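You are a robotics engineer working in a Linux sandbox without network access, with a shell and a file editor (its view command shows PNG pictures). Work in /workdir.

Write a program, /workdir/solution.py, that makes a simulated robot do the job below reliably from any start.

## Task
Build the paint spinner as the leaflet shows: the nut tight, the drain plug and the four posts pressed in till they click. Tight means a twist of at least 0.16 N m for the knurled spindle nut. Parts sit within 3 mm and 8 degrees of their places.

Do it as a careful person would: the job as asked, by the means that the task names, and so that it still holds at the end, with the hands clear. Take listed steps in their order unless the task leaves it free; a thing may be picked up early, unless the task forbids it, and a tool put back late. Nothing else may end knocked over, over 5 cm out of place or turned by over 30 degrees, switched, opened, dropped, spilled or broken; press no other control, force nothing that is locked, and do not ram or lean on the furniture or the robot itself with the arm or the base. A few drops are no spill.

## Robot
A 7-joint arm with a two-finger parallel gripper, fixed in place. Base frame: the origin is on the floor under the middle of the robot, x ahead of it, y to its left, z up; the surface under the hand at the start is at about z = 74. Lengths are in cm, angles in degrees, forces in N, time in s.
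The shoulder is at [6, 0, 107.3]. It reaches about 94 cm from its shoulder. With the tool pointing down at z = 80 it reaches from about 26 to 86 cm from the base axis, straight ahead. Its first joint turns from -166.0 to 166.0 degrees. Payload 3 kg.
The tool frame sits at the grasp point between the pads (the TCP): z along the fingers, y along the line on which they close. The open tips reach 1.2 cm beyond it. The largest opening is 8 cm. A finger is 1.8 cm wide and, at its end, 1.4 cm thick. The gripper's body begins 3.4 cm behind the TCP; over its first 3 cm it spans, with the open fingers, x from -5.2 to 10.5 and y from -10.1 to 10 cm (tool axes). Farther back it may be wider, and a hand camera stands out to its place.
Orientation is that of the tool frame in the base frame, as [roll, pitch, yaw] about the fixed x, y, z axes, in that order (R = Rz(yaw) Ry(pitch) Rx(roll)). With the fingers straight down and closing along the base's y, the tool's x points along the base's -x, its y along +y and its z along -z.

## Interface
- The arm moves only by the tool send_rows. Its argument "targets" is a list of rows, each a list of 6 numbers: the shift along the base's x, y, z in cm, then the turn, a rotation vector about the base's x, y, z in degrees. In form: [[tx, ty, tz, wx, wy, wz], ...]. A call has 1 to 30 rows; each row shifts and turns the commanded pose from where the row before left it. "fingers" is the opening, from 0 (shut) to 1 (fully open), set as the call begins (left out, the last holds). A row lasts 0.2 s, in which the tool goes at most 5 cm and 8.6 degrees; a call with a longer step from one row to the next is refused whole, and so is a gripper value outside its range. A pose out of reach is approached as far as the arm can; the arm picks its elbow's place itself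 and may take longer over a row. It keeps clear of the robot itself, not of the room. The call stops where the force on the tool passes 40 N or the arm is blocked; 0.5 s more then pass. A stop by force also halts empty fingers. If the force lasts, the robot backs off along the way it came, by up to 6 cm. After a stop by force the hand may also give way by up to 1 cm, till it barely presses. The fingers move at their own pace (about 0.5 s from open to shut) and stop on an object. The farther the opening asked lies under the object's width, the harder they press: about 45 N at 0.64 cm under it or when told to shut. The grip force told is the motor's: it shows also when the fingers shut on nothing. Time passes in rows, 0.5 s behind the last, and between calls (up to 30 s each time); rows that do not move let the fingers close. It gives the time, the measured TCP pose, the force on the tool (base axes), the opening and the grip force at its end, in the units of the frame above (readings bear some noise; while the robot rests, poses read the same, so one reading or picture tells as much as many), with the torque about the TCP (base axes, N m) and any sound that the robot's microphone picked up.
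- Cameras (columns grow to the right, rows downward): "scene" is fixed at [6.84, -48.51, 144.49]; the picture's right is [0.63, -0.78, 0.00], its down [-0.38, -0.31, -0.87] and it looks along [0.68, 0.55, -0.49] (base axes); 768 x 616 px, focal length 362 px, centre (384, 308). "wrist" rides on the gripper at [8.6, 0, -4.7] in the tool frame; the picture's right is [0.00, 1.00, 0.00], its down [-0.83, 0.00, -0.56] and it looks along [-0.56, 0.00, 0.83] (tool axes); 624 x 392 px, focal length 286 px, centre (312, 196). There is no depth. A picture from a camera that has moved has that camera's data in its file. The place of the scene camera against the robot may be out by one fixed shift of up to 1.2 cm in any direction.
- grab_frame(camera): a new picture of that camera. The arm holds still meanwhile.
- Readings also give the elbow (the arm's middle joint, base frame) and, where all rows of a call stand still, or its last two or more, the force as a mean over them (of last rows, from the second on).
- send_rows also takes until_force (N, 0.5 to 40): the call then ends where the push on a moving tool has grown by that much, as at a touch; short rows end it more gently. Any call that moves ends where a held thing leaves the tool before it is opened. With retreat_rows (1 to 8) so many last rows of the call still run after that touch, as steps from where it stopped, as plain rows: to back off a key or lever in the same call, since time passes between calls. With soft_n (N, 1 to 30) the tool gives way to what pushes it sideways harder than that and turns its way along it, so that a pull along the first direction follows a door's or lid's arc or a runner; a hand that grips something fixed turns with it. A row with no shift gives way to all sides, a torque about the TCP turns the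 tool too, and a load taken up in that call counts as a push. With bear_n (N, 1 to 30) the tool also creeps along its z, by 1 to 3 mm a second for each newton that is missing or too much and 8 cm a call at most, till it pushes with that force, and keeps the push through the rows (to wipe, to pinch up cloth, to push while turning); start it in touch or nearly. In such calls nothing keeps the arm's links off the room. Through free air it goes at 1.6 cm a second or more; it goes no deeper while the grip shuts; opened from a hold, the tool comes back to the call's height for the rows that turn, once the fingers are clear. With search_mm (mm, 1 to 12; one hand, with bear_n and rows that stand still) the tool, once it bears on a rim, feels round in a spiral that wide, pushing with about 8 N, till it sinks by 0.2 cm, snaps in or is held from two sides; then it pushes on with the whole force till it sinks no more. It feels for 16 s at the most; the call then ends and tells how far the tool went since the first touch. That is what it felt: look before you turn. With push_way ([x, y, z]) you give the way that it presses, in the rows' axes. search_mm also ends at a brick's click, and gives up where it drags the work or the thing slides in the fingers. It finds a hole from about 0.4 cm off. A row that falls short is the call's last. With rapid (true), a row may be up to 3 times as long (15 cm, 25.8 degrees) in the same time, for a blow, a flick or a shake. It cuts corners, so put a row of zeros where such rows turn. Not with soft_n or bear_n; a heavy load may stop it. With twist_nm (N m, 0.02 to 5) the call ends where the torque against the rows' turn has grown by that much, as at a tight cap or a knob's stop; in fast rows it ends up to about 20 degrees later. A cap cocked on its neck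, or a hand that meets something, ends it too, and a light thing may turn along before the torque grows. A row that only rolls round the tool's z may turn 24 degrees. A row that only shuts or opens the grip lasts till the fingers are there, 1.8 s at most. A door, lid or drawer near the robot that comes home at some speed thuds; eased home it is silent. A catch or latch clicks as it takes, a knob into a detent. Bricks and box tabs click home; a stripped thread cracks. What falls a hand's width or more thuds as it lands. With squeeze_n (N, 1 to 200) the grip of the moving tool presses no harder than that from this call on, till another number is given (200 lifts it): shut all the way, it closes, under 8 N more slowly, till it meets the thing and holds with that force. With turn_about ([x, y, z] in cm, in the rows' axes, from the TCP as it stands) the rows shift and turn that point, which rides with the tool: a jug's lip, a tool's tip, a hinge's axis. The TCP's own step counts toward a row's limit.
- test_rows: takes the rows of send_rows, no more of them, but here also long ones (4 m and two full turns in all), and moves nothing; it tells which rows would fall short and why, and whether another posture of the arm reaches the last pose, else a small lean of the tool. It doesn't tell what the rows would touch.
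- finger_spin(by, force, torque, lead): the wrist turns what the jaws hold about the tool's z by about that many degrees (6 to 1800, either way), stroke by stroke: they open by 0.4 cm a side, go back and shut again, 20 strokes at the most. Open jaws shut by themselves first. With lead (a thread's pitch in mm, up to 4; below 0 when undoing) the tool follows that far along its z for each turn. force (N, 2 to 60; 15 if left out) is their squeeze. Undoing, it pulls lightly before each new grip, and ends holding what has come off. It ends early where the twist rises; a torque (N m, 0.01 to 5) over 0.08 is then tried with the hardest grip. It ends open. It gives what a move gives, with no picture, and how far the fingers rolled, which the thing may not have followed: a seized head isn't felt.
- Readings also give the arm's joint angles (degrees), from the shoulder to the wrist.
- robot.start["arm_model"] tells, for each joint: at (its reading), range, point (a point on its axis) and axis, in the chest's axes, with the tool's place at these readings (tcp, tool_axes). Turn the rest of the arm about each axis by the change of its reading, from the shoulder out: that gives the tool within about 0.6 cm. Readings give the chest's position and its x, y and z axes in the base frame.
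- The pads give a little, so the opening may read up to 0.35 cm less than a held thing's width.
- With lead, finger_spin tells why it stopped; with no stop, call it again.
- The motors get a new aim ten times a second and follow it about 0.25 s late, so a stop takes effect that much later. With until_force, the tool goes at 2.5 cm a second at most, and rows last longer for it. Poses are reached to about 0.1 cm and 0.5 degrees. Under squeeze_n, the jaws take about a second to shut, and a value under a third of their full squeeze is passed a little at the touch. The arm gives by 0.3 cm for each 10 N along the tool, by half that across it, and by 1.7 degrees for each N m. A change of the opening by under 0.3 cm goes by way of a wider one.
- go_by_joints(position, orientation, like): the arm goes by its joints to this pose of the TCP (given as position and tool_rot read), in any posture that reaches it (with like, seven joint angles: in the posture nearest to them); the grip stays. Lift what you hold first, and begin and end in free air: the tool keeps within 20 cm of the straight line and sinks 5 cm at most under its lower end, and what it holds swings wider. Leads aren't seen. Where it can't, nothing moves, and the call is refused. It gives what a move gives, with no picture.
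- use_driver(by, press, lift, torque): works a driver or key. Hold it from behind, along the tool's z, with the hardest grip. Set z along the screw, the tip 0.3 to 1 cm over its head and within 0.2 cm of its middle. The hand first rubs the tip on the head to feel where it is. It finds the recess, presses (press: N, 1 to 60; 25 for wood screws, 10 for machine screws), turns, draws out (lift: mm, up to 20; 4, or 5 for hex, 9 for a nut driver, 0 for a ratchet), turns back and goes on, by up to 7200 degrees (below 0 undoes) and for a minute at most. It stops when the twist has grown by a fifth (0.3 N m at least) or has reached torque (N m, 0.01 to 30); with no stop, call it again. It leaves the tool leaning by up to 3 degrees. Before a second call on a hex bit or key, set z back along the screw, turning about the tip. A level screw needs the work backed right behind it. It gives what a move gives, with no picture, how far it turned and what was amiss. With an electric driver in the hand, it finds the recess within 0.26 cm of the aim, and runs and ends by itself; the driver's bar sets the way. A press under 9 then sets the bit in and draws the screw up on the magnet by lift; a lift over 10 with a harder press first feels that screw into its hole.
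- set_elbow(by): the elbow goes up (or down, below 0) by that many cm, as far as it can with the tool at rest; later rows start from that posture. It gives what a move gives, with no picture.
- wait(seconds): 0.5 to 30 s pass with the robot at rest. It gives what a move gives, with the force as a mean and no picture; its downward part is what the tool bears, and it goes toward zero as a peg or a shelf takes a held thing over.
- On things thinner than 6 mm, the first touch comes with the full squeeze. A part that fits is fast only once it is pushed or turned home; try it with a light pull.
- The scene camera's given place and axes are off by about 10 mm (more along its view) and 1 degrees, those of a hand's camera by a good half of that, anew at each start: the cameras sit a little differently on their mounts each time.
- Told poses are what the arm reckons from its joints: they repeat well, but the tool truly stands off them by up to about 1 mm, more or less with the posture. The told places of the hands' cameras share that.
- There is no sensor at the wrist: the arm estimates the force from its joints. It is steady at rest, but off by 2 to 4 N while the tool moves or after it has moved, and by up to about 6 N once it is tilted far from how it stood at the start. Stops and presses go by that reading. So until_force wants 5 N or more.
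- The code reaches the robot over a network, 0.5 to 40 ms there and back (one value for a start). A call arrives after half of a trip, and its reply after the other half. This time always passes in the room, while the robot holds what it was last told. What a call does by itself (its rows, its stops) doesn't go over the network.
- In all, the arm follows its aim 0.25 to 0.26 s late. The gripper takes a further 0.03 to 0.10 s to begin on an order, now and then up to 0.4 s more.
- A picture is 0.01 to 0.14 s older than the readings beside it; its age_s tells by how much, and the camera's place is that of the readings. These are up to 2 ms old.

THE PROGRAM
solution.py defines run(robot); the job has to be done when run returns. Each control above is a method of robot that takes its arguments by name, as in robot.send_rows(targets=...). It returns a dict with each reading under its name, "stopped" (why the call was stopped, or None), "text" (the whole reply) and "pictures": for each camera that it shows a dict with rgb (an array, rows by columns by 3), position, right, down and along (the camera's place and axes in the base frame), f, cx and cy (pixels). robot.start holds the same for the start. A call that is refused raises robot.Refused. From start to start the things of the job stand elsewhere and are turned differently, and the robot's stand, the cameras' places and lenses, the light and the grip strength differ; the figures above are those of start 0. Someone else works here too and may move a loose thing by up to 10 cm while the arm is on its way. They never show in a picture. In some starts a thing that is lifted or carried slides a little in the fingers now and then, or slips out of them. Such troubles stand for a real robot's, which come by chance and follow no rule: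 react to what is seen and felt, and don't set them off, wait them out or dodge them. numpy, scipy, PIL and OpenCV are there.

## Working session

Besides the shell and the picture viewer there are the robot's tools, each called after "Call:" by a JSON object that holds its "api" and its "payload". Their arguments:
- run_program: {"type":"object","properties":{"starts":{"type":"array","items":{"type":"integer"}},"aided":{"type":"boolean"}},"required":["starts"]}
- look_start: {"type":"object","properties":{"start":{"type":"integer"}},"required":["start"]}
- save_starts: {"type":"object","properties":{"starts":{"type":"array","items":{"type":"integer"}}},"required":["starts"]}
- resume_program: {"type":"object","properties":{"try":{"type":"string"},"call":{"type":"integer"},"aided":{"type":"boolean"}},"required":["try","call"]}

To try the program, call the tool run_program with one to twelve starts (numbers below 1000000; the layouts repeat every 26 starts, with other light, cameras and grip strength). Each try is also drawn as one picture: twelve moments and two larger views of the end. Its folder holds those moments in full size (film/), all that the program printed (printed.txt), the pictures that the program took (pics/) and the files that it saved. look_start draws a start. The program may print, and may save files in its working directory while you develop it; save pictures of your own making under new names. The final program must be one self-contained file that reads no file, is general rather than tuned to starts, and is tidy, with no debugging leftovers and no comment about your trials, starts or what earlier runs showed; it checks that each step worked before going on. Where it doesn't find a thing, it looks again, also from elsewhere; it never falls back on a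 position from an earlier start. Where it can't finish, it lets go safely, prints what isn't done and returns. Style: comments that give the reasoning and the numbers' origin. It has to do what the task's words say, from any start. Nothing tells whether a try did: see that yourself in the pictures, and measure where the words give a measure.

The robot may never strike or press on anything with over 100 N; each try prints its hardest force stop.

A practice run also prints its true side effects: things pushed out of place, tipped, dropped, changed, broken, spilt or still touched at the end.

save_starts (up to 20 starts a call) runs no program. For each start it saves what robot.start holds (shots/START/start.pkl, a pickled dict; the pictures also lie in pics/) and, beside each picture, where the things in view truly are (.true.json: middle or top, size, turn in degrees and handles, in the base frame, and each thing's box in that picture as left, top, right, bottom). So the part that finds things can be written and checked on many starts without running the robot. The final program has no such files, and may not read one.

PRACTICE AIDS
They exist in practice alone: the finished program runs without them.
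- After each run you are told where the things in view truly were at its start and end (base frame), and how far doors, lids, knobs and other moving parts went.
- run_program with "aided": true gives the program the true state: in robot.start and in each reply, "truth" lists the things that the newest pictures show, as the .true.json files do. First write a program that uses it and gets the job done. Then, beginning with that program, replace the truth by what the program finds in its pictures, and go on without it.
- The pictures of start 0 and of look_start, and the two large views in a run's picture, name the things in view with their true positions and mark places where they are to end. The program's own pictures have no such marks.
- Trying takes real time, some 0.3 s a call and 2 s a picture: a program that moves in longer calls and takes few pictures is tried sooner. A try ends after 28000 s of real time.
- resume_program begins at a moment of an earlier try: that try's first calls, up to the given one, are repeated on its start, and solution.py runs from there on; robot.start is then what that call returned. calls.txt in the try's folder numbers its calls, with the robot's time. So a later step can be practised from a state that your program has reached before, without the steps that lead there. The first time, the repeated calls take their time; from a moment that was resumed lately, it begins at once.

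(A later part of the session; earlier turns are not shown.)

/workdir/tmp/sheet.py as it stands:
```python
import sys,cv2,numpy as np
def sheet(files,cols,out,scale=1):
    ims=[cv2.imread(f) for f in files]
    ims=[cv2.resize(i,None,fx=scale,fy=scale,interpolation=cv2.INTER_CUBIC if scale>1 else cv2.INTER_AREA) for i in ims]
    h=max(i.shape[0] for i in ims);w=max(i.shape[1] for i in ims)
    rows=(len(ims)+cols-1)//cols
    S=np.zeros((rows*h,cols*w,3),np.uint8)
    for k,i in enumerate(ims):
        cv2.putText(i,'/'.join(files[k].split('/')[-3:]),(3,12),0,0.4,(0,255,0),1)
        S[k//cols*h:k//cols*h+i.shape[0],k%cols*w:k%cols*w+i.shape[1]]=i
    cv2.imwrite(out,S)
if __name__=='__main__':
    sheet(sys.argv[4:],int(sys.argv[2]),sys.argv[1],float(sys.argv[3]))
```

View /workdir/tmp/a.png

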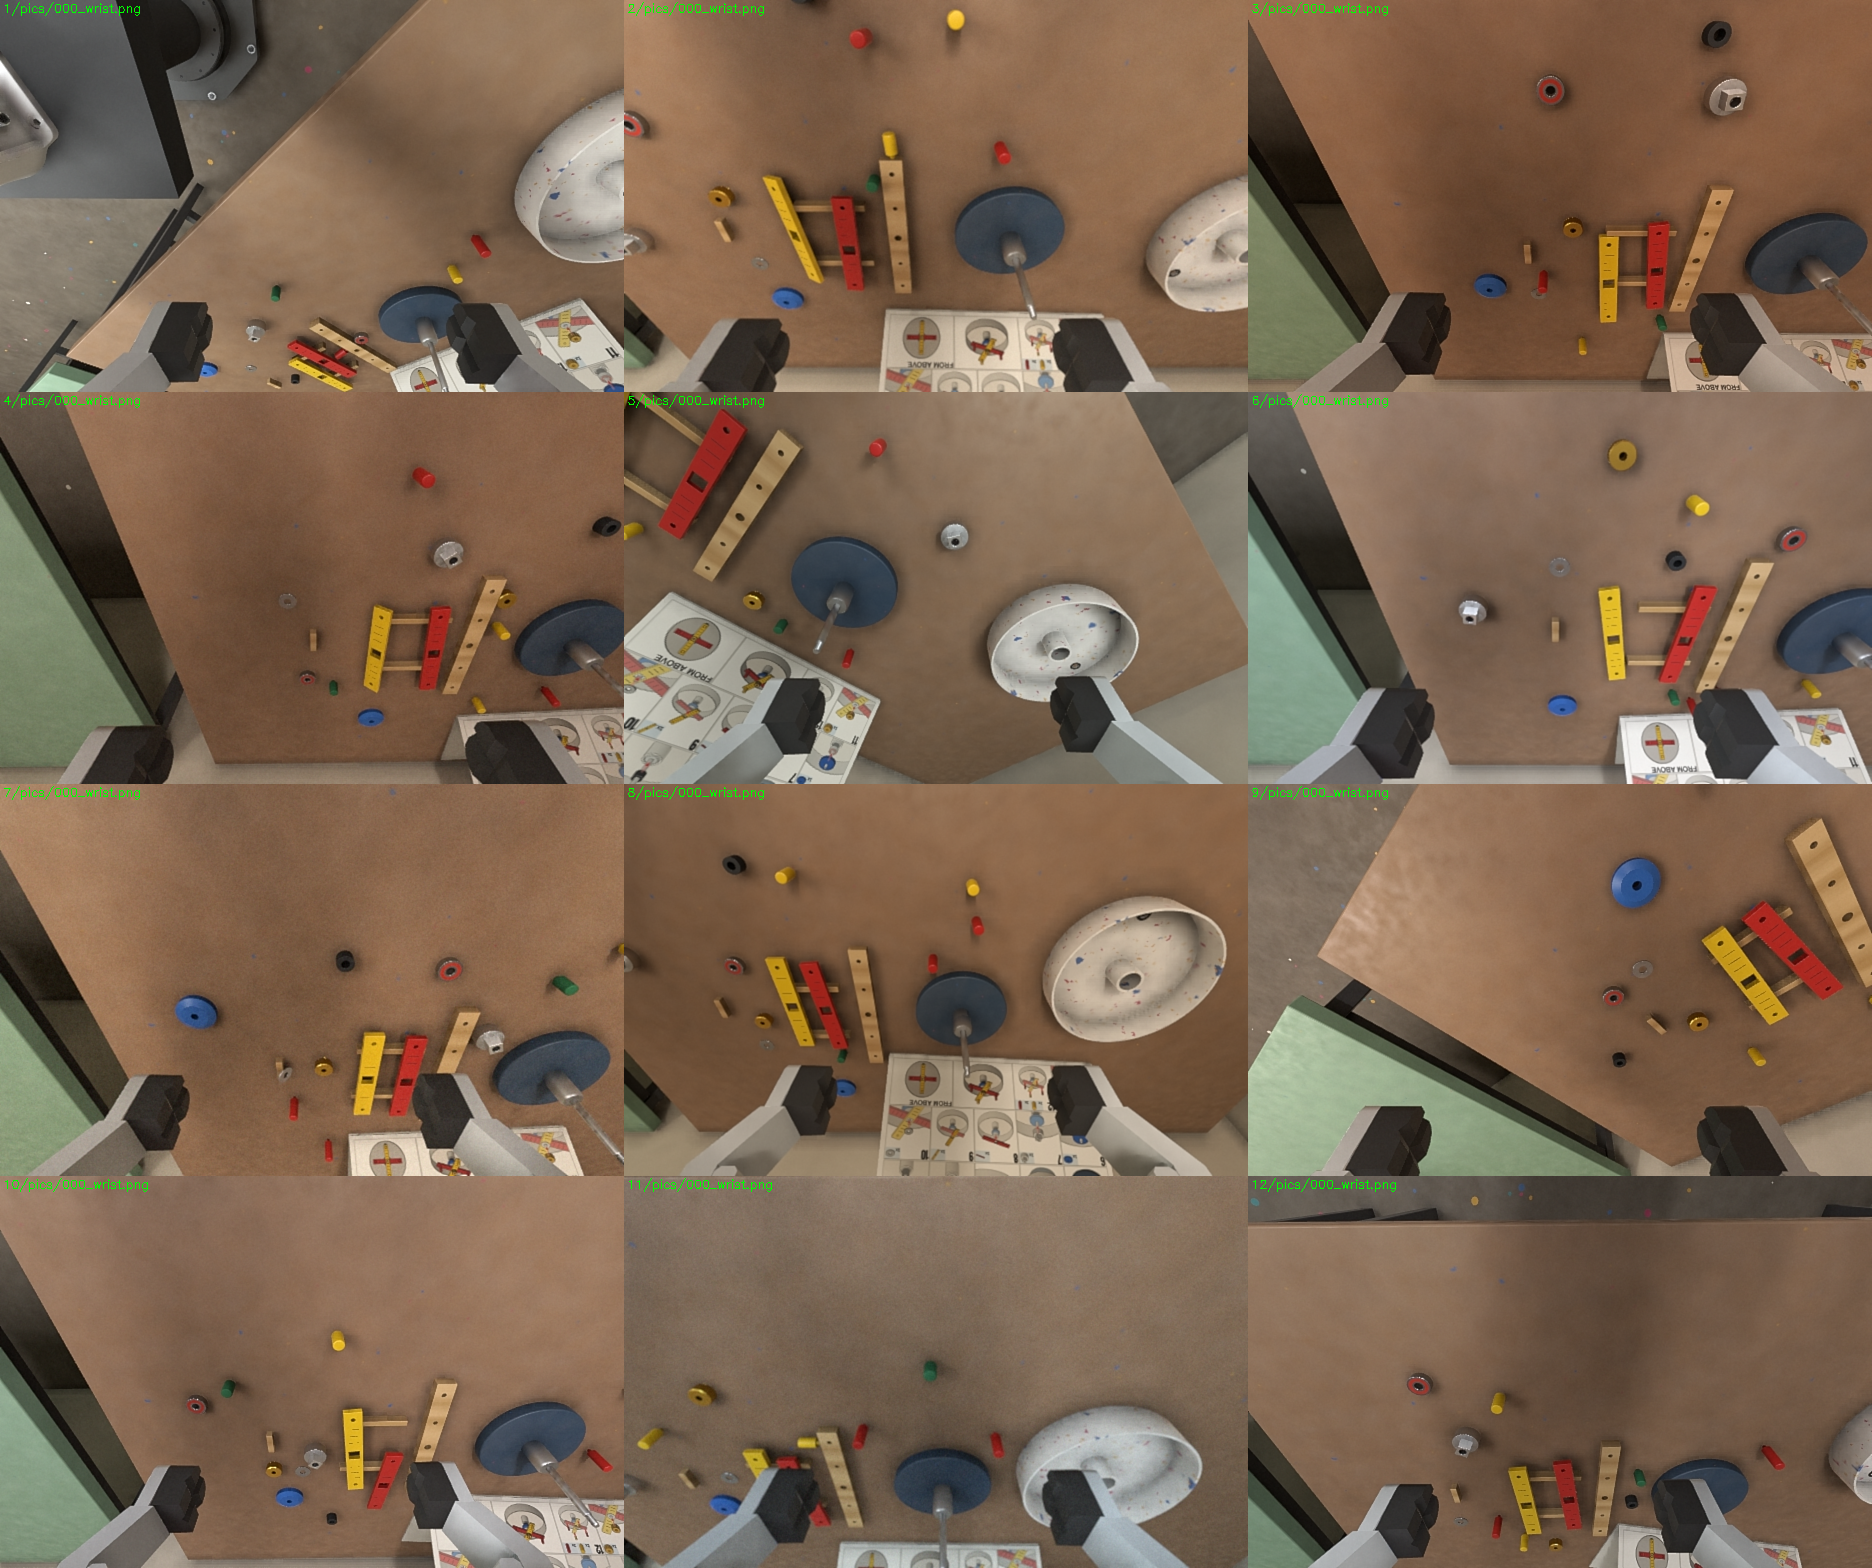

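View /workdir/tmp/b.png

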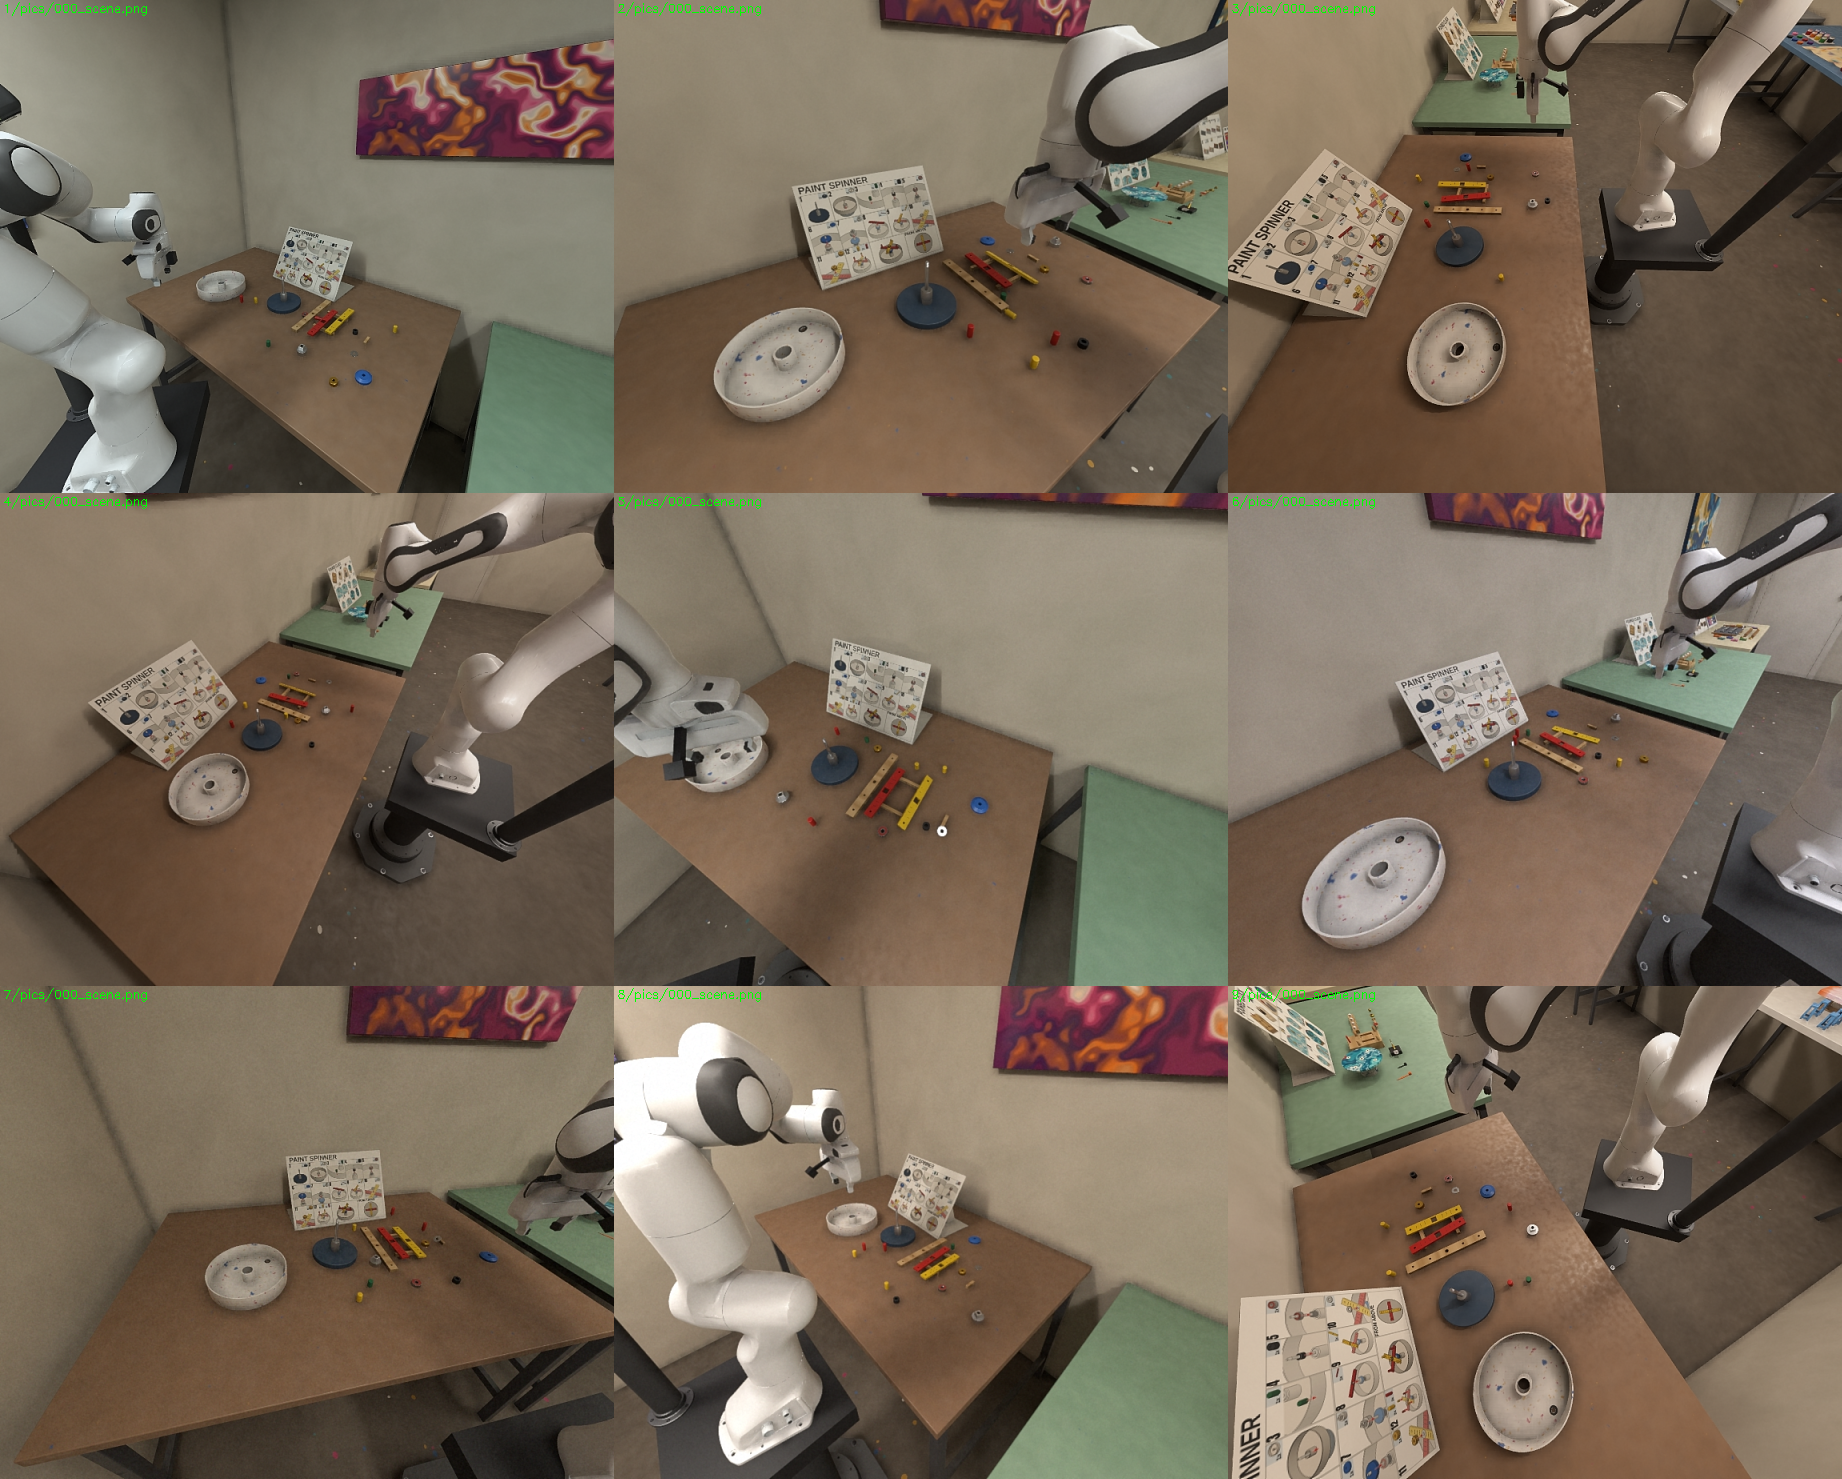

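```bash
cd /workdir; cat > tmp/truth.py <<'E'
import json,pickle,numpy as np
def load(i):
    s=pickle.load(open(f'/workdir/shots/{i}/start.pkl','rb'))
    T={}
    for c in ('scene','wrist'):
        for t in json.load(open(f'/workdir/shots/{i}/pics/000_{c}.true.json'))['things']:
            T[(t['name'],tuple(t['centre']))]=t
    return s,list(T.values())
E
python - <<'E'
import sys; sys.path.insert(0,'tmp')
from truth import *
from scipy.spatial.transform import Rotation as Ro
np.set_printoptions(precision=2,suppress=True)
for i in range(26):
    s,T=load(i)
    R=Ro.from_euler('xyz',s['tool_rot'],degrees=True).as_matrix()
    w=s['pictures']['wrist']
    print(i,'cam',R.T@(w['position']-s['position']),R.T@w['along'],R.T@w['right'],s['pictures']['scene']['f'],'chest',s['chest position'],s['grip_width'])
    o=[]
    for t in T:
        r=np.hypot(t['centre'][0]-6,t['centre'][1])
        if t['tilt']>0 or r>79 or 'foot' in t['name'] or r<35: o.append(f"{t['name']}{t['centre']} r{r:.0f} t{t['tilt']}")
    print('      ','; '.join(o))
E
```

```text
0 cam [ 8.59 -0.01 -4.71] [-0.56 -0.    0.83] [-0.  1.  0.] 362.3 chest [0.02, 0.01, 107.3] 7.99
       splash bowl[69.7, 63.0, 76.5] r90 t0; red canvas post[87.6, 33.9, 76.0] r88 t0; yellow canvas post[88.5, 15.4, 75.6] r84 t0; cast spinner foot[74.0, 33.0, 81.4] r76 t0
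1 cam [ 8.54 -0.01 -4.72] [-0.56 -0.    0.83] [-0.  1.  0.] 329.2 chest [-0.0, 0.0, 107.31] 7.99
       splash bowl[11.8, 80.3, 76.5] r81 t0; red canvas post[57.1, 47.3, 74.7] r70 t90; yellow canvas post[85.6, 34.4, 75.6] r87 t0
2 cam [ 8.6  -0.02 -4.72] [-0.56 -0.    0.83] [0. 1. 0.] 353.2 chest [-0.01, 0.01, 107.3] 7.99
       splash bowl[70.5, 52.8, 76.5] r83 t0; spacer sleeve[39.2, -5.5, 74.7] r34 t0; paint shield[85.4, -20.0, 74.6] r82 t0; yellow spinner arm[68.6, -13.4, 75.5] r64 t29; yellow canvas post[54.8, 1.6, 74.7] r49 t90; cast spinner foot[69.0, 18.0, 81.4] r66 t0
3 cam [ 8.56  0.03 -4.72] [-0.56  0.    0.83] [-0.  1. -0.] 296.9 chest [-0.0, -0.02, 107.28] 7.99
       spacer sleeve[39.0, -4.5, 74.7] r33 t0; yellow spinner arm[74.1, -11.7, 75.8] r69 t5; drain plug[85.8, -0.7, 75.3] r80 t0; yellow canvas post[93.3, -15.0, 75.6] r89 t0
4 cam [ 8.61  0.03 -4.73] [-0.56 -0.    0.83] [0. 1. 0.] 287.2 chest [-0.01, -0.01, 107.3] 8.0
       paint shield[91.7, -12.5, 74.6] r87 t0; yellow spinner arm[71.0, -13.8, 75.2] r66 t38; red canvas post[82.5, 20.2, 76.0] r79 t0; yellow canvas post[85.4, 7.8, 75.6] r80 t0
5 cam [ 8.6  -0.04 -4.71] [-0.56  0.    0.83] [ 0.  1. -0.] 293.3 chest [-0.01, 0.02, 107.28] 7.99
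       paint shield[32.8, -78.1, 74.6] r83 t0; wide washer[28.6, -64.0, 74.7] r68 t28; yellow spinner arm[39.8, -59.4, 75.1] r68 t36; drain plug[69.3, -48.4, 75.3] r80 t0; red canvas post[76.4, -38.0, 76.0] r80 t0; yellow canvas post[47.7, -72.0, 75.6] r83 t0; cast spinner foot[61.5, -36.1, 81.4] r66 t0
6 cam [ 8.53  0.   -4.7 ] [-0.56  0.    0.83] [0. 1. 0.] 326.3 chest [-0.01, 0.02, 107.28] 8.01
       splash bowl[67.6, 61.6, 76.5] r87 t0; paint shield[87.9, -18.3, 74.6] r84 t0; red canvas post[85.9, 5.3, 76.0] r80 t0
7 cam [ 8.59 -0.04 -4.72] [-0.56  0.    0.83] [ 0.  1. -0.] 289.1 chest [-0.01, 0.0, 107.3] 8.01
       splash bowl[62.0, 58.0, 76.5] r81 t0; wide washer[69.6, -13.7, 75.0] r65 t46; red canvas post[91.4, -6.2, 76.0] r86 t0
8 cam [ 8.55 -0.   -4.71] [-0.56 -0.    0.83] [-0.  1. -0.] 353.5 chest [0.01, -0.02, 107.29] 7.99
       splash bowl[60.5, 63.2, 76.5] r83 t0; paint shield[92.4, 12.7, 74.6] r87 t0; cast spinner foot[69.0, 38.0, 81.4] r74 t0
9 cam [ 8.54 -0.   -4.71] [-0.56  0.    0.83] [ 0.  1. -0.] 277.2 chest [-0.0, -0.0, 107.3] 8.0
       spacer sleeve[80.9, 26.3, 74.7] r79 t0; yellow canvas post[78.7, 48.1, 75.6] r87 t0; yellow canvas post[67.9, 61.8, 75.6] r87 t0
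10 cam [ 8.56  0.04 -4.72] [-0.56 -0.    0.83] [-0.  1.  0.] 365.1 chest [0.02, 0.01, 107.31] 8.0
       splash bowl[56.9, 62.6, 76.5] r81 t0; spacer sleeve[92.4, 1.2, 74.7] r86 t0; paint shield[84.8, -7.4, 74.6] r79 t0; red spinner arm[79.4, 10.3, 75.4] r74 t6; red canvas post[72.5, 45.6, 76.0] r81 t0
11 cam [ 8.54  0.01 -4.7 ] [-0.56 -0.    0.83] [-0.  1.  0.] 329.0 chest [-0.01, -0.01, 107.3] 8.0
       splash bowl[69.3, 51.7, 76.5] r82 t0; ball bearing[89.5, -14.2, 74.5] r85 t0; yellow canvas post[64.2, 8.4, 74.7] r59 t90; cast spinner foot[74.0, 28.0, 81.4] r74 t0
12 cam [ 8.56  0.   -4.71] [-0.56 -0.    0.83] [-0.  1. -0.] 327.6 chest [-0.0, -0.01, 107.31] 8.0
       paint shield[75.3, -38.0, 74.6] r79 t0; wide washer[83.6, -30.9, 74.1] r84 t0; red canvas post[81.7, -23.1, 76.0] r79 t0; yellow canvas post[88.4, -18.6, 75.6] r84 t0; knurled spindle nut[92.0, -12.4, 74.7] r87 t0
13 cam [ 8.63 -0.02 -4.71] [-0.56  0.    0.83] [0. 1. 0.] 376.8 chest [0.0, -0.01, 107.3] 8.0
       wide washer[78.0, 32.6, 74.1] r79 t0; yellow spinner arm[72.2, 44.3, 74.4] r80 t0; drain plug[71.0, 51.8, 75.3] r83 t0
14 cam [ 8.6  -0.02 -4.7 ] [-0.56  0.    0.83] [ 0.  1. -0.] 289.8 chest [-0.01, 0.01, 107.29] 8.0
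       ball bearing[37.4, -2.4, 74.5] r31 t0; spinner hub[89.1, -14.6, 75.6] r84 t0; yellow spinner arm[72.7, -13.0, 75.6] r68 t7; yellow canvas post[83.4, 19.5, 75.6] r80 t0
15 cam [ 8.57 -0.   -4.69] [-0.56  0.    0.83] [ 0.  1. -0.] 261.8 chest [0.01, -0.0, 107.3] 8.0
       spinner hub[89.9, -10.5, 75.6] r85 t0; red spinner arm[65.4, -1.0, 75.5] r59 t6; drain plug[81.7, 34.9, 75.3] r83 t0; red canvas post[87.0, 15.7, 76.0] r83 t0
16 cam [ 8.53  0.02 -4.7 ] [-0.56  0.    0.83] [-0.  1. -0.] 331.0 chest [-0.0, 0.02, 107.28] 7.99
       red canvas post[49.0, -51.6, 75.3] r67 t64; cast spinner foot[61.5, -36.1, 81.4] r66 t0
17 cam [ 8.61 -0.04 -4.72] [-0.56 -0.    0.83] [-0.  1.  0.] 316.3 chest [-0.0, -0.0, 107.28] 8.0
       yellow canvas post[94.1, -11.4, 75.6] r89 t0; cast spinner foot[69.0, 8.0, 81.4] r64 t0
18 cam [ 8.54 -0.02 -4.7 ] [-0.56 -0.    0.83] [-0.  1. -0.] 369.4 chest [-0.0, 0.0, 107.3] 8.0
       red canvas post[75.6, 5.0, 74.7] r70 t90; yellow canvas post[86.6, 7.9, 75.6] r81 t0; cast spinner foot[69.0, 18.0, 81.4] r66 t0
19 cam [ 8.55 -0.   -4.71] [-0.56  0.    0.83] [-0.  1. -0.] 310.3 chest [-0.0, -0.01, 107.31] 8.01
       splash bowl[87.4, 5.5, 76.5] r82 t0; spacer sleeve[79.3, -41.1, 74.7] r84 t0; red spinner arm[49.9, -34.5, 75.4] r56 t6; yellow spinner arm[58.6, -53.1, 75.4] r75 t6; cast spinner foot[72.1, -25.5, 81.4] r71 t0
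20 cam [ 8.55  0.01 -4.71] [-0.56 -0.    0.83] [-0.  1.  0.] 318.2 chest [0.02, -0.01, 107.3] 8.0
       spacer sleeve[91.6, -3.1, 74.7] r86 t0; paint shield[84.6, -15.0, 74.6] r80 t0; drain plug[83.5, -27.6, 75.3] r82 t0; red canvas post[94.5, 1.9, 76.0] r89 t0
21 cam [ 8.55  0.04 -4.74] [-0.56  0.    0.83] [ 0.  1. -0.] 326.1 chest [0.0, 0.01, 107.28] 8.0
       spinner hub[84.4, -10.8, 75.6] r79 t0
22 cam [ 8.6   0.04 -4.72] [-0.56  0.    0.83] [ 0.  1. -0.] 356.6 chest [-0.0, -0.01, 107.3] 8.0
       splash bowl[73.0, 48.5, 76.5] r83 t0; paint shield[86.5, -32.9, 74.6] r87 t0; wide washer[78.6, -31.3, 74.1] r79 t0; red spinner arm[58.4, -13.9, 75.3] r54 t5; yellow spinner arm[64.8, -22.6, 75.7] r63 t8
23 cam [ 8.59 -0.04 -4.73] [-0.56  0.    0.83] [ 0.  1. -0.] 359.6 chest [0.0, 0.0, 107.3] 8.0
       splash bowl[69.3, 47.4, 76.5] r79 t0; spinner hub[85.7, -34.6, 75.6] r87 t0; yellow spinner arm[72.9, -12.2, 75.6] r68 t7; yellow canvas post[87.7, -7.8, 75.6] r82 t0; knurled spindle nut[90.4, -2.7, 74.7] r84 t0
24 cam [ 8.56  0.01 -4.71] [-0.56  0.    0.83] [ 0.  1. -0.] 269.6 chest [0.01, -0.01, 107.31] 8.0
       
25 cam [ 8.58 -0.04 -4.75] [-0.56  0.    0.83] [-0.  1. -0.] 298.1 chest [0.02, -0.0, 107.3] 7.99
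       splash bowl[13.7, 79.4, 76.5] r80 t0; red spinner arm[65.8, 51.0, 75.5] r79 t7; red canvas post[52.8, 67.7, 76.0] r82 t0; yellow canvas post[78.7, 32.0, 75.6] r79 t0; cast spinner foot[43.1, 61.5, 81.4] r72 t0
```

```bash
cd /workdir; cat > tmp/geo.py <<'E'
import numpy as np
def ray(c,u,v):
    d=np.array(c['along'])+np.array(c['right'])*(u-c['cx'])/c['f']+np.array(c['down'])*(v-c['cy'])/c['f']
    return d/np.linalg.norm(d)
def hit(c,u,v,z):
    d=ray(c,u,v);p=np.array(c['position']);return p+d*(z-p[2])/d[2]
def proj(c,P):
    q=np.asarray(P,float)-np.array(c['position']);z=q@np.array(c['along'])
    return np.stack([c['cx']+c['f']*(q@np.array(c['right']))/z,c['cy']+c['f']*(q@np.array(c['down']))/z],-1)
E
python - <<'E'
import sys; sys.path.insert(0,'tmp')
from truth import *; from geo import *
s,T=load(2)
w=s['pictures']['wrist'];c=s['pictures']['scene']
print(hit(w,261,311,74),hit(w,478,314,74))
print(hit(c,(822-614)/.8,289/.8,74),hit(c,(944-614)/.8,255/.8,74))
for u,v in (((793-614)/.8,186/.8),((922-614)/.8,166/.8)):
  for z in (90,95,100,105): print(hit(c,u,v,z))
E
```

```text
[90.78048074 -3.64475203 74.        ] [91.81025971 40.17043663 74.        ]
[94.75627112 38.28865478 74.        ] [90.06840712 -3.31706675 74.        ]
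[144.77252649  32.7080011   90.        ]
[129.04042669  34.79550096  95.        ]
[113.30832688  36.88300081 100.        ]
[ 97.57622708  38.97050067 105.        ]
[141.22246564 -27.0776434   90.        ]
[125.95261334 -17.20555442  95.        ]
[110.68276104  -7.33346543 100.        ]
[ 95.41290875   2.53862355 105.        ]
```

```bash
cd /workdir; cat > tmp/lib0.py <<'E'
import numpy as np, pickle, time
from scipy.spatial.transform import Rotation as Ro
DOWN=np.diag([-1.,1,-1])
def rz(a): return Ro.from_euler('z',a,degrees=True).as_matrix()
def ry(a): return Ro.from_euler('y',a,degrees=True).as_matrix()
def rx(a): return Ro.from_euler('x',a,degrees=True).as_matrix()
def ori(yaw=0,lean=0,side=0): return rz(yaw)@ry(-lean)@rx(side)@DOWN
CAM=np.array([8.57,0,-4.71]); ALONG=np.array([-0.5633,0,0.8262])
class Arm:
    def __init__(s,robot):
        s.r=robot; s.take(robot.start)
    def take(s,o):
        s.o=o; s.p=np.array(o['position'],float); s.R=Ro.from_euler('xyz',o['tool_rot'],degrees=True).as_matrix(); return o
    def rows(s,p,R=None,step=4.5,turn=8):
        R=s.R if R is None else R
        d=np.array(p,float)-s.p; w=Ro.from_matrix(R@s.R.T).as_rotvec(degrees=True)
        n=int(max(1,np.ceil(np.linalg.norm(d)/step),np.ceil(np.linalg.norm(w)/turn)))
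        return [list(map(float,np.r_[d,w]/n))]*n
    def go(s,p,R=None,step=4.5,turn=8,**k):
        rows=s.rows(p,R,step,turn)
        while rows:
            o=s.take(s.r.send_rows(targets=rows[:30],**k)); rows=rows[30:]
            if o['stopped']: print('STOP',o['stopped']); break
        return o
    def send(s,rows,**k):
        return s.take(s.r.send_rows(targets=[list(map(float,r)) for r in rows],**k))
    def lookat(s,P,dist,R):
        cam=np.array(P,float)-R@ALONG*dist
        s.go(cam-R@CAM,R)
        return s.r.grab_frame(camera='wrist')
E
cat tmp/lib0.py > solution.py; cat >> solution.py <<'E'
def run(robot):
    a=Arm(robot)
    o=a.go([60,18,108],ori(0,31))
    print(o['text'],o.keys(),o['pictures'].keys())
    for z,x in ((95,100.5),(87,97)):
        for y in ((32,18,4) if z==95 else (4,18,32)):
            o=a.lookat([x,y,z],17,ori(0,31 if z==95 else 20))
            print(a.p)
    print(o['text'],o.keys())
    a.go([70,32,105],ori(0,10))
    for y in (32,18,4):
        o=a.lookat([93.5,y,79],20,ori(0,0))
        a.go(a.p+[0,0,10])
        if y>10: a.go(a.p+[0,-14,0])
    print(robot.test_rows(targets=[[30,0,-20,0,0,0]]))
E
python - <<'E'
import sys; sys.path.insert(0,'/workdir/tmp')
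from lib0 import *
for P,d,R in (([100.5,18,95],17,ori(0,31)),([97,18,87],17,ori(0,20)),([93.5,18,79],20,ori(0,0))):
    cam=np.array(P,float)-R@ALONG*d; print(cam,cam-R@CAM)
E
```

```text
[ 85.05776443  18.         102.1072015 ] [ 94.82951753  18.         102.48381981]
[83.19759977 18.         96.92313964] [92.86168041 18.         95.42830003]
[82.234 18.    95.524] [90.804 18.    90.814]
```

Call:
{"api": "run_program", "payload": {"starts": [2], "aided": true}}

```text
start 2: the program ran to its end; ended at 22 s after 26 calls; force stops 0; side effects: none; picture: runs/003_start2/film.png
truly, at the start (base frame, cm): splash bowl middle [70.5, 52.8, 76.5], turned 58.0 degrees; spacer sleeve middle [39.2, -5.5, 74.7], turned 20.0 degrees; ball bearing middle [52.1, -28.8, 74.5], turned 89.0 degrees; paint shield middle [85.4, -20.0, 74.6], turned 43.0 degrees; spinner hub middle [70.4, -38.8, 75.6], turned -89.0 degrees; wide washer middle [76.4, -22.3, 74.1], turned -98.0 degrees; red spinner arm middle [71.3, -6.0, 75.8], turned -3.0 degrees; yellow spinner arm middle [68.6, -13.4, 75.5], turned 6.0 degrees; drain plug middle [59.7, -1.0, 75.3], turned -29.0 degrees; red canvas post middle [54.9, 15.0, 76.0], turned 138.0 degrees; red canvas post middle [43.0, 0.1, 76.0], turned 61.0 degrees; yellow canvas post middle [41.5, 9.0, 75.6], turned -77.0 degrees; yellow canvas post middle [54.8, 1.6, 74.7], turned -86.0 degrees; knurled spindle nut middle [62.4, -22.5, 74.7], turned -84.0 degrees; cast spinner foot middle [69.0, 18.0, 81.4], turned -90.0 degrees
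truly, at the end (base frame, cm): splash bowl middle [70.5, 52.8, 76.5], turned 58.0 degrees; spacer sleeve middle [39.2, -5.5, 74.7], turned 20.0 degrees; ball bearing middle [52.1, -28.8, 74.5], turned 89.0 degrees; paint shield middle [85.4, -20.0, 74.6], turned 43.0 degrees; spinner hub middle [70.4, -38.8, 75.6], turned -89.0 degrees; wide washer middle [76.4, -22.3, 74.1], turned -98.0 degrees; red spinner arm middle [71.3, -6.0, 75.8], turned -3.0 degrees; yellow spinner arm middle [68.6, -13.4, 75.5], turned 6.0 degrees; drain plug middle [59.7, -1.0, 75.3], turned -29.0 degrees; red canvas post middle [54.9, 15.0, 76.0], turned 138.0 degrees; red canvas post middle [43.0, 0.1, 76.0], turned 61.0 degrees; yellow canvas post middle [41.5, 9.0, 75.6], turned -77.0 degrees; yellow canvas post middle [54.8, 1.6, 74.7], turned -86.0 degrees; knurled spindle nut middle [62.4, -22.5, 74.7], turned -84.0 degrees; leaflet middle [99.2, 18.2, 87.3], turned -92.0 degrees; cast spinner foot middle [69.0, 18.0, 81.4], turned -90.0 degrees
text': 'would fall short: row 1 (row 1: the arm is stretched; short by 36.0 cm and 0.0 degrees; no clear posture reaches the last pose from here)', 'would fall short': 'row 1 (row 1: the arm is stretched; short by 36.0 cm and 0.0 degrees; no clear posture reaches the last pose from here)', 'truth': [{'name': 'splash bowl', 'centre': [70.5, 52.8, 76.5], 'size': [24.0, 24.0, 5.0], 'yaw': 58.0, 'tilt': 0, 'foot_top_z': [74.0, 79.0]}, {'name': 'spacer sleeve', 'centre': [39.2, -5.5, 74.7], 'size': [2.2, 2.2, 1.5], 'yaw': 20.0, 'tilt': 0, 'foot_top_z': [74.0, 75.5]}, {'name': 'ball bearing', 'centre': [52.1, -28.8, 74.5], 'size': [3.0, 3.0, 1.0], 'yaw': 89.0, 'tilt': 0, 'foot_top_z': [74.0, 75.0]}, {'name': 'paint shield', 'centre': [85.4, -20.0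, 74.6], 'size': [5.4, 5.4, 1.3], 'yaw': 43.0, 'tilt': 0, 'foot_top_z': [74.0, 75.3]}, {'name': 'spinner hub', 'centre': [70.4, -38.8, 75.6], 'size': [3.8, 3.8, 3.2], 'yaw': -89.0, 'tilt': 0, 'foot_top_z': [74.0, 77.1]}, {'name': 'wide washer', 'centre': [76.4, -22.3, 74.1], 'size': [2.8, 2.8, 0.2], 'yaw': -98.0, 'tilt': 0, 'foot_top_z': [74.0, 74.2]}, {'name': 'red spinner arm', 'centre': [71.3, -6.0, 75.8], 'size': [19.0, 2.8, 0.8], 'yaw': -3.0, 'tilt': 0, 'foot_top_z': [75.4, 76.2]}, {'name': 'yellow spinner arm', 'centre': [68.6, -13.4, 75.5], 'size': [19.0, 2.8, 0.8], 'yaw': 6.0, 'tilt': 29, 'foot_top_z': [74.0, 77.1]}, {'name': 'drain plug', 'centre': [59.7, -1.0, 75.3], 'size': [1.6, 1.6, 2.7], 'yaw': -29.0, 'tilt': 0, 'foot_top_z': [74.0, 76.7]}, {'name': 'red canvas post', 'centre': [54.9, 15.0, 76.0], 'size': [1.5, 1.5, 4.1], 'yaw': 138.0, 'tilt': 0, 'foot_top_z': [74.0, 78.1]}, {'name': 'red canvas post', 'centre': [43.0, 0.1, 76.0], 'size': [1.5, 1.5, 4.1], 'yaw': 61.0, 'tilt': 0, 'foot_top_z': [74.0, 78.1]}, {'name': 'yellow canvas post', 'centre': [41.5, 9.0, 75.6], 'size': [1.5, 1.5, 3.3], 'yaw': -77.0, 'tilt': 0, 'foot_top_z': [74.0, 77.3]}, {'name': 'yellow canvas post', 'centre': [54.8, 1.6, 74.7], 'size': [1.5, 1.5, 3.3], 'yaw': -86.0, 'tilt': 90, 'foot_top_z': [73.7, 75.8]}, {'name': 'knurled spindle nut', 'centre': [62.4, -22.5, 74.7], 'size': [2.8, 2.8, 1.4], 'yaw': -84.0, 'tilt': 0, 'foot_top_z': [74.0, 75.4]}, {'name': 'leaflet', 'centre': [99.2, 18.2, 87.3], 'size': [42.0, 19.3, 26.5], 'yaw': -92.0, 'tilt': 0, 'foot_top_z': [74.0, 100.5]}, {'name': 'cast spinner foot', 'centre': [69.0, 18.0, 81.4], 'size': [16.0, 16.0, 14.9], 'yaw': -90.0, 'tilt': 0, 'foot_top_z': [74.0, 88.9]}], 'pictures': {}}
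```

```bash
cd /workdir; ls runs/003_start2 runs/003_start2/pics; cut -c1-300 runs/003_start2/printed.txt; cut -c1-200 runs/003_start2/calls.txt; python - <<'E'
import cv2,glob,numpy as np
fs=sorted(glob.glob('runs/003_start2/pics/*wrist.png'))
ims=[cv2.imread(f)[::-1,::-1] for f in fs][-9:]
ims=ims[:3]+ims[3:6][::-1]+ims[6:]
cv2.imwrite('tmp/a.png',np.vstack([np.hstack(ims[i:i+3]) for i in (0,3,6)]))
E
```

```text
runs/003_start2:
calls.txt
film
film.png
pics
printed.txt
solution.py

runs/003_start2/pics:
000_scene.json
000_scene.png
000_wrist.json
000_wrist.png
003_wrist.json
003_wrist.png
006_wrist.json
006_wrist.png
008_wrist.json
008_wrist.png
010_wrist.json
010_wrist.png
012_wrist.json
012_wrist.png
014_wrist.json
014_wrist.png
018_wrist.json
018_wrist.png
023_wrist.json
023_wrist.png
027_wrist.json
027_wrist.png
clock: 1.4
position: [59.93, 18.09, 108.05]
tool_rot: [-179.9, 30.9, 179.8]
force: [-0.9, -0.2, 1.8]
torque: [-0.22, 0.05, 0.12]
grip_width: 7.99
finger_force: 0.0
joint angles: [5.9, -7.3, 12.8, 135.8, -21.1, 23.5, 36.6]
elbow: [9.71, 2.2, 139.71]
joints allow a turn about the tool's z of: [140.0, -250.0]
chest position: [-0.01, 0.01, 107.3]
chest axes: [[1.0, 0.0, 0.0], [0.0, 1.0, 0.0], [0.0, 0.0, 1.0]] dict_keys(['stopped', 'text', 'clock', 'position', 'tool_rot', 'force', 'torque', 'grip_width', 'finger_force', 'joint angles', 'elbow', "joints allow a turn about the tool's z of", 'chest position', 'chest axes', 'truth', 'pictures']) 
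[ 89.83  29.89 103.03]
[ 91.71  24.85 103.01]
[ 94.8    3.91 102.43]
[92.82  4.2  95.41]
[92.6   8.73 95.36]
[92.46 10.63 95.43]
taken dict_keys(['stopped', 'text', 'taken', 'truth', 'pictures'])
{'stopped': None, 'text': 'would fall short: row 1 (row 1: the arm is stretched; short by 36.0 cm and 0.0 degrees; no clear posture reaches the last pose from here)', 'would fall short': 'row 1 (row 1: the arm is stretched; short by 36.0 cm and 0.0 degrees; no clear posture reaches the last pose fro
1 1.4 s send_rows
2 4.0 s send_rows
3 4.0 s grab_frame
4 5.0 s send_rows
5 5.1 s grab_frame
6 6.8 s send_rows
7 6.9 s grab_frame
8 8.0 s send_rows
9 8.0 s grab_frame
10 9.1 s send_rows
11 9.2 s grab_frame
12 9.9 s send_rows
13 9.9 s grab_frame
14 12.4 s send_rows
15 14.2 s send_rows
16 14.3 s grab_frame
17 15.0 s send_rows
18 16.6 s send_rows
19 17.9 s send_rows
20 17.9 s grab_frame
21 18.9 s send_rows
22 20.2 s send_rows
23 21.4 s send_rows
24 21.5 s grab_frame
25 22.2 s send_rows
26 22.2 s test_rows
```

View /workdir/tmp/a.png

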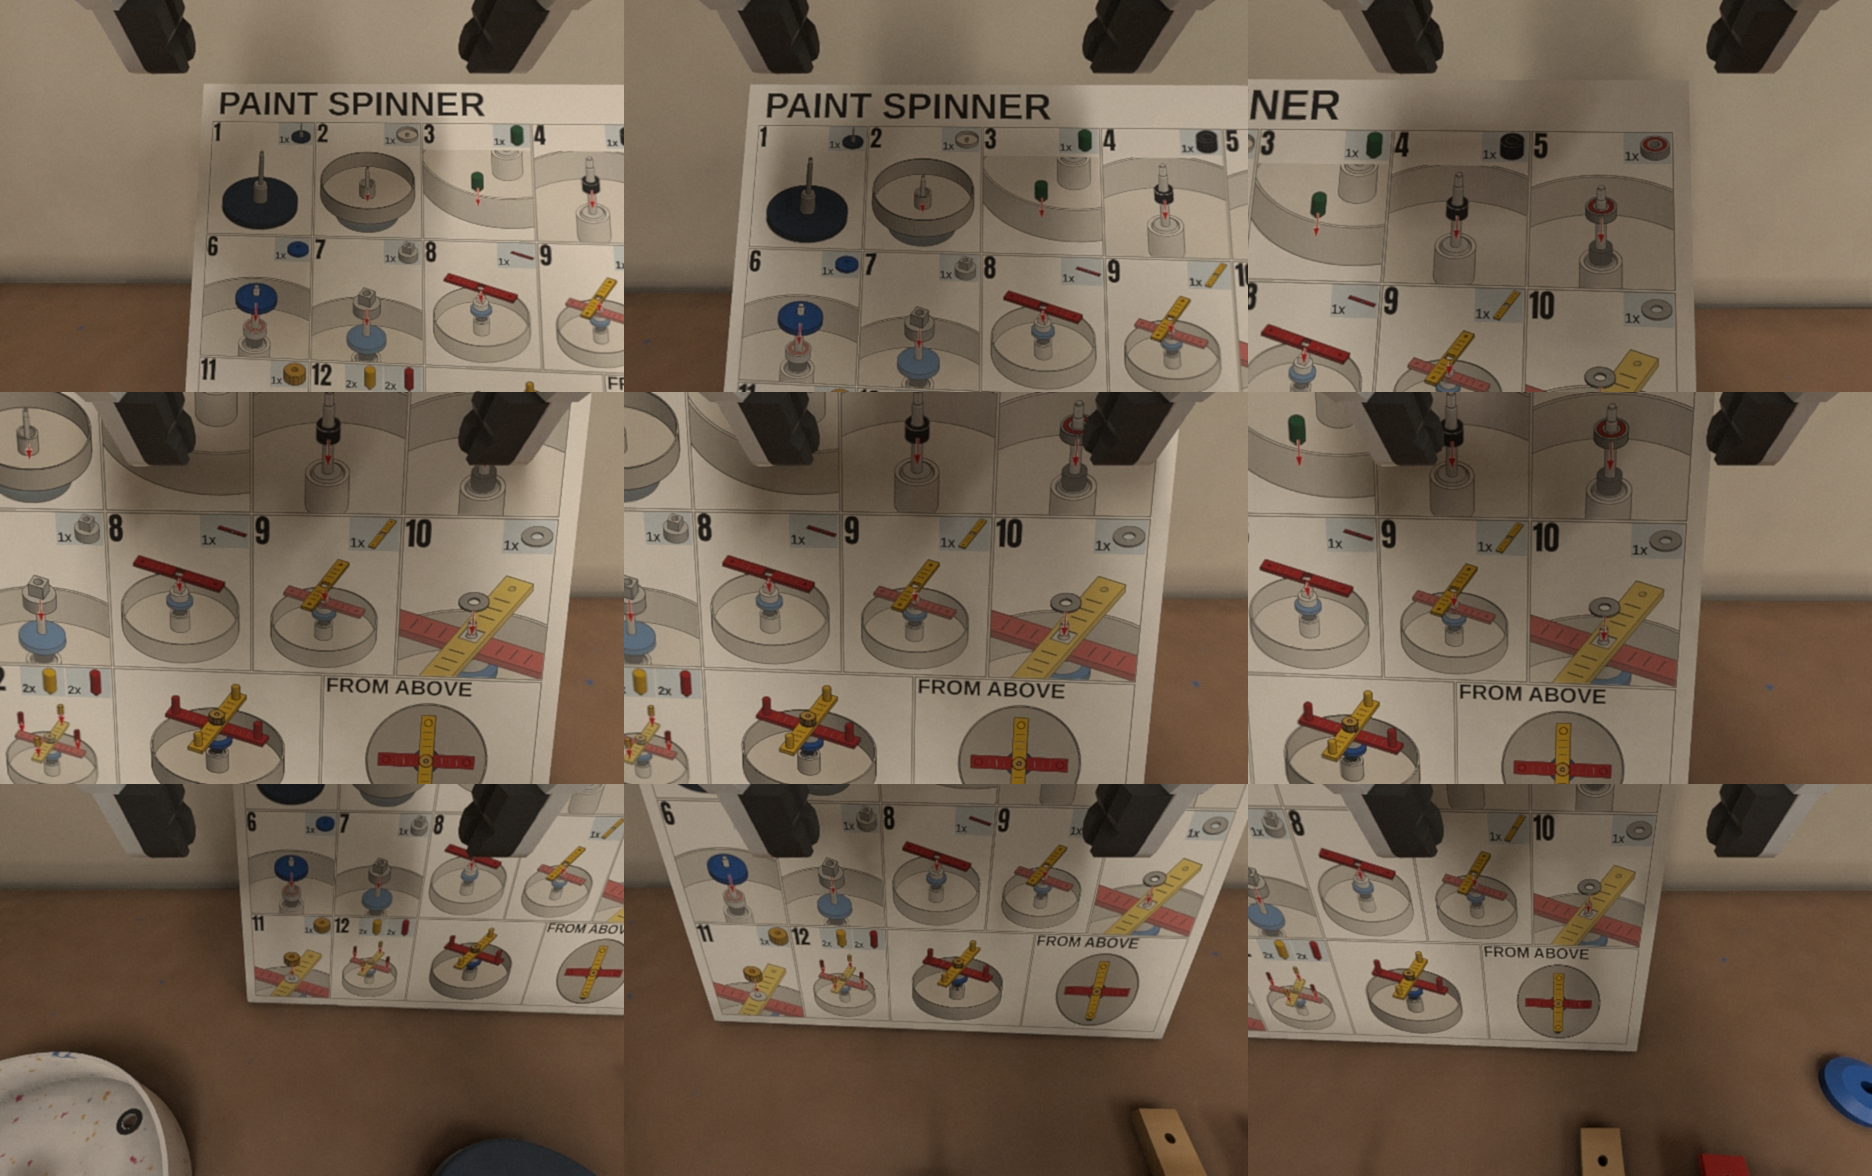

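```bash
cd /workdir
cat tmp/lib0.py > solution.py; cat >> solution.py <<'E'
def run(robot):
    a=Arm(robot)
    T=robot.start['truth']
    log=[]
    def snap(tag):
        a.send([[0]*6]*2)
        o=robot.grab_frame(camera='wrist'); c=o['pictures']['wrist']
        log.append(dict(tag=tag,cam=c,o={k:v for k,v in a.o.items() if k not in('pictures',)}))
    for w in (0.6,0.3,0.0,1.0):
        a.send([[0]*6]*4,fingers=w); snap('fingers')
    for t in T:
        n=t['name']; P=np.array(t['centre']); top=t['foot_top_z'][1]
        az=np.degrees(np.arctan2(P[1],P[0]-6)); r=np.hypot(P[1],P[0]-6)
        R=ori(az)
        a.go([a.p[0],a.p[1],100])
        back=rz(az)@[-1,0,0]
        if 'bowl' in n:
            a.go(P+back*10+[0,0,22],R); snap(n)
            a.go(P+back*5+[0,0,6],R); snap(n)
            a.go([77,48,82],R); snap(n)
            continue
        if 'foot' in n:
            a.go([P[0],P[1],100],R); snap(n)
            a.go([P[0],P[1],90],R); snap(n)
            a.go(np.array([P[0],P[1],90])+back*8,R); snap(n)
            a.go(np.array([P[0],P[1],84])+back*8,R); snap(n)
            a.go([a.p[0],a.p[1],100])
            for y in (-90,90,180):
                a.go([P[0],P[1],100],ori(az+y/2))
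                a.go([P[0],P[1],96],ori(az+y)); snap(n)
            continue
        Q=P+back*max(0,r-77)
        a.go([Q[0],Q[1],100],R)
        a.go([Q[0],Q[1],max(top+1.5,78.5 if 'post' in n or 'plug' in n or 'arm' in n else 0)],R); snap(n)
        a.go([Q[0],Q[1],85],R)
        if r<66:
            a.lookat([P[0],P[1],top],13.5,ori(az,-25)); log.append(None); log.pop()
            snap(n)
        else: snap(n)
    pickle.dump(log,open('log.pkl','wb'))
    print('done')
E
sed -i 's/        return s.r.grab_frame(camera=.wrist.)//' solution.py tmp/lib0.py
```

```text
(no output)
```

Call:
{"api": "run_program", "payload": {"starts": [2], "aided": true}}

```text
start 2: the program ran to its end; ended at 164 s after 162 calls; force stops 0; side effects: none; picture: runs/004_start2/film.png
truly, at the start (base frame, cm): splash bowl middle [70.5, 52.8, 76.5], turned 58.0 degrees; spacer sleeve middle [39.2, -5.5, 74.7], turned 20.0 degrees; ball bearing middle [52.1, -28.8, 74.5], turned 89.0 degrees; paint shield middle [85.4, -20.0, 74.6], turned 43.0 degrees; spinner hub middle [70.4, -38.8, 75.6], turned -89.0 degrees; wide washer middle [76.4, -22.3, 74.1], turned -98.0 degrees; red spinner arm middle [71.3, -6.0, 75.8], turned -3.0 degrees; yellow spinner arm middle [68.6, -13.4, 75.5], turned 6.0 degrees; drain plug middle [59.7, -1.0, 75.3], turned -29.0 degrees; red canvas post middle [54.9, 15.0, 76.0], turned 138.0 degrees; red canvas post middle [43.0, 0.1, 76.0], turned 61.0 degrees; yellow canvas post middle [41.5, 9.0, 75.6], turned -77.0 degrees; yellow canvas post middle [54.8, 1.6, 74.7], turned -86.0 degrees; knurled spindle nut middle [62.4, -22.5, 74.7], turned -84.0 degrees; cast spinner foot middle [69.0, 18.0, 81.4], turned -90.0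 degrees
truly, at the end (base frame, cm): splash bowl middle [70.5, 52.8, 76.5], turned 58.0 degrees; spacer sleeve middle [39.2, -5.5, 74.7], turned 20.0 degrees; ball bearing middle [52.1, -28.8, 74.5], turned 89.0 degrees; paint shield middle [85.4, -20.0, 74.6], turned 43.0 degrees; spinner hub middle [70.4, -38.8, 75.6], turned -89.0 degrees; wide washer middle [76.4, -22.3, 74.1], turned -98.0 degrees; red spinner arm middle [71.3, -6.0, 75.8], turned -3.0 degrees; yellow spinner arm middle [68.6, -13.4, 75.5], turned 6.0 degrees; drain plug middle [59.7, -1.0, 75.3], turned -29.0 degrees; red canvas post middle [54.9, 15.0, 76.0], turned 138.0 degrees; red canvas post middle [43.0, 0.1, 76.0], turned 61.0 degrees; yellow canvas post middle [41.5, 9.0, 75.6], turned -77.0 degrees; yellow canvas post middle [54.8, 1.6, 74.7], turned -86.0 degrees; knurled spindle nut middle [62.4, -22.5, 74.7], turned -84.0 degrees; cast spinner foot middle [69.0, 18.0, 81.4], turned -90.0 degrees; leaflet middle [99.2, 18.2, 87.3], turned -92.0 degrees
done
```

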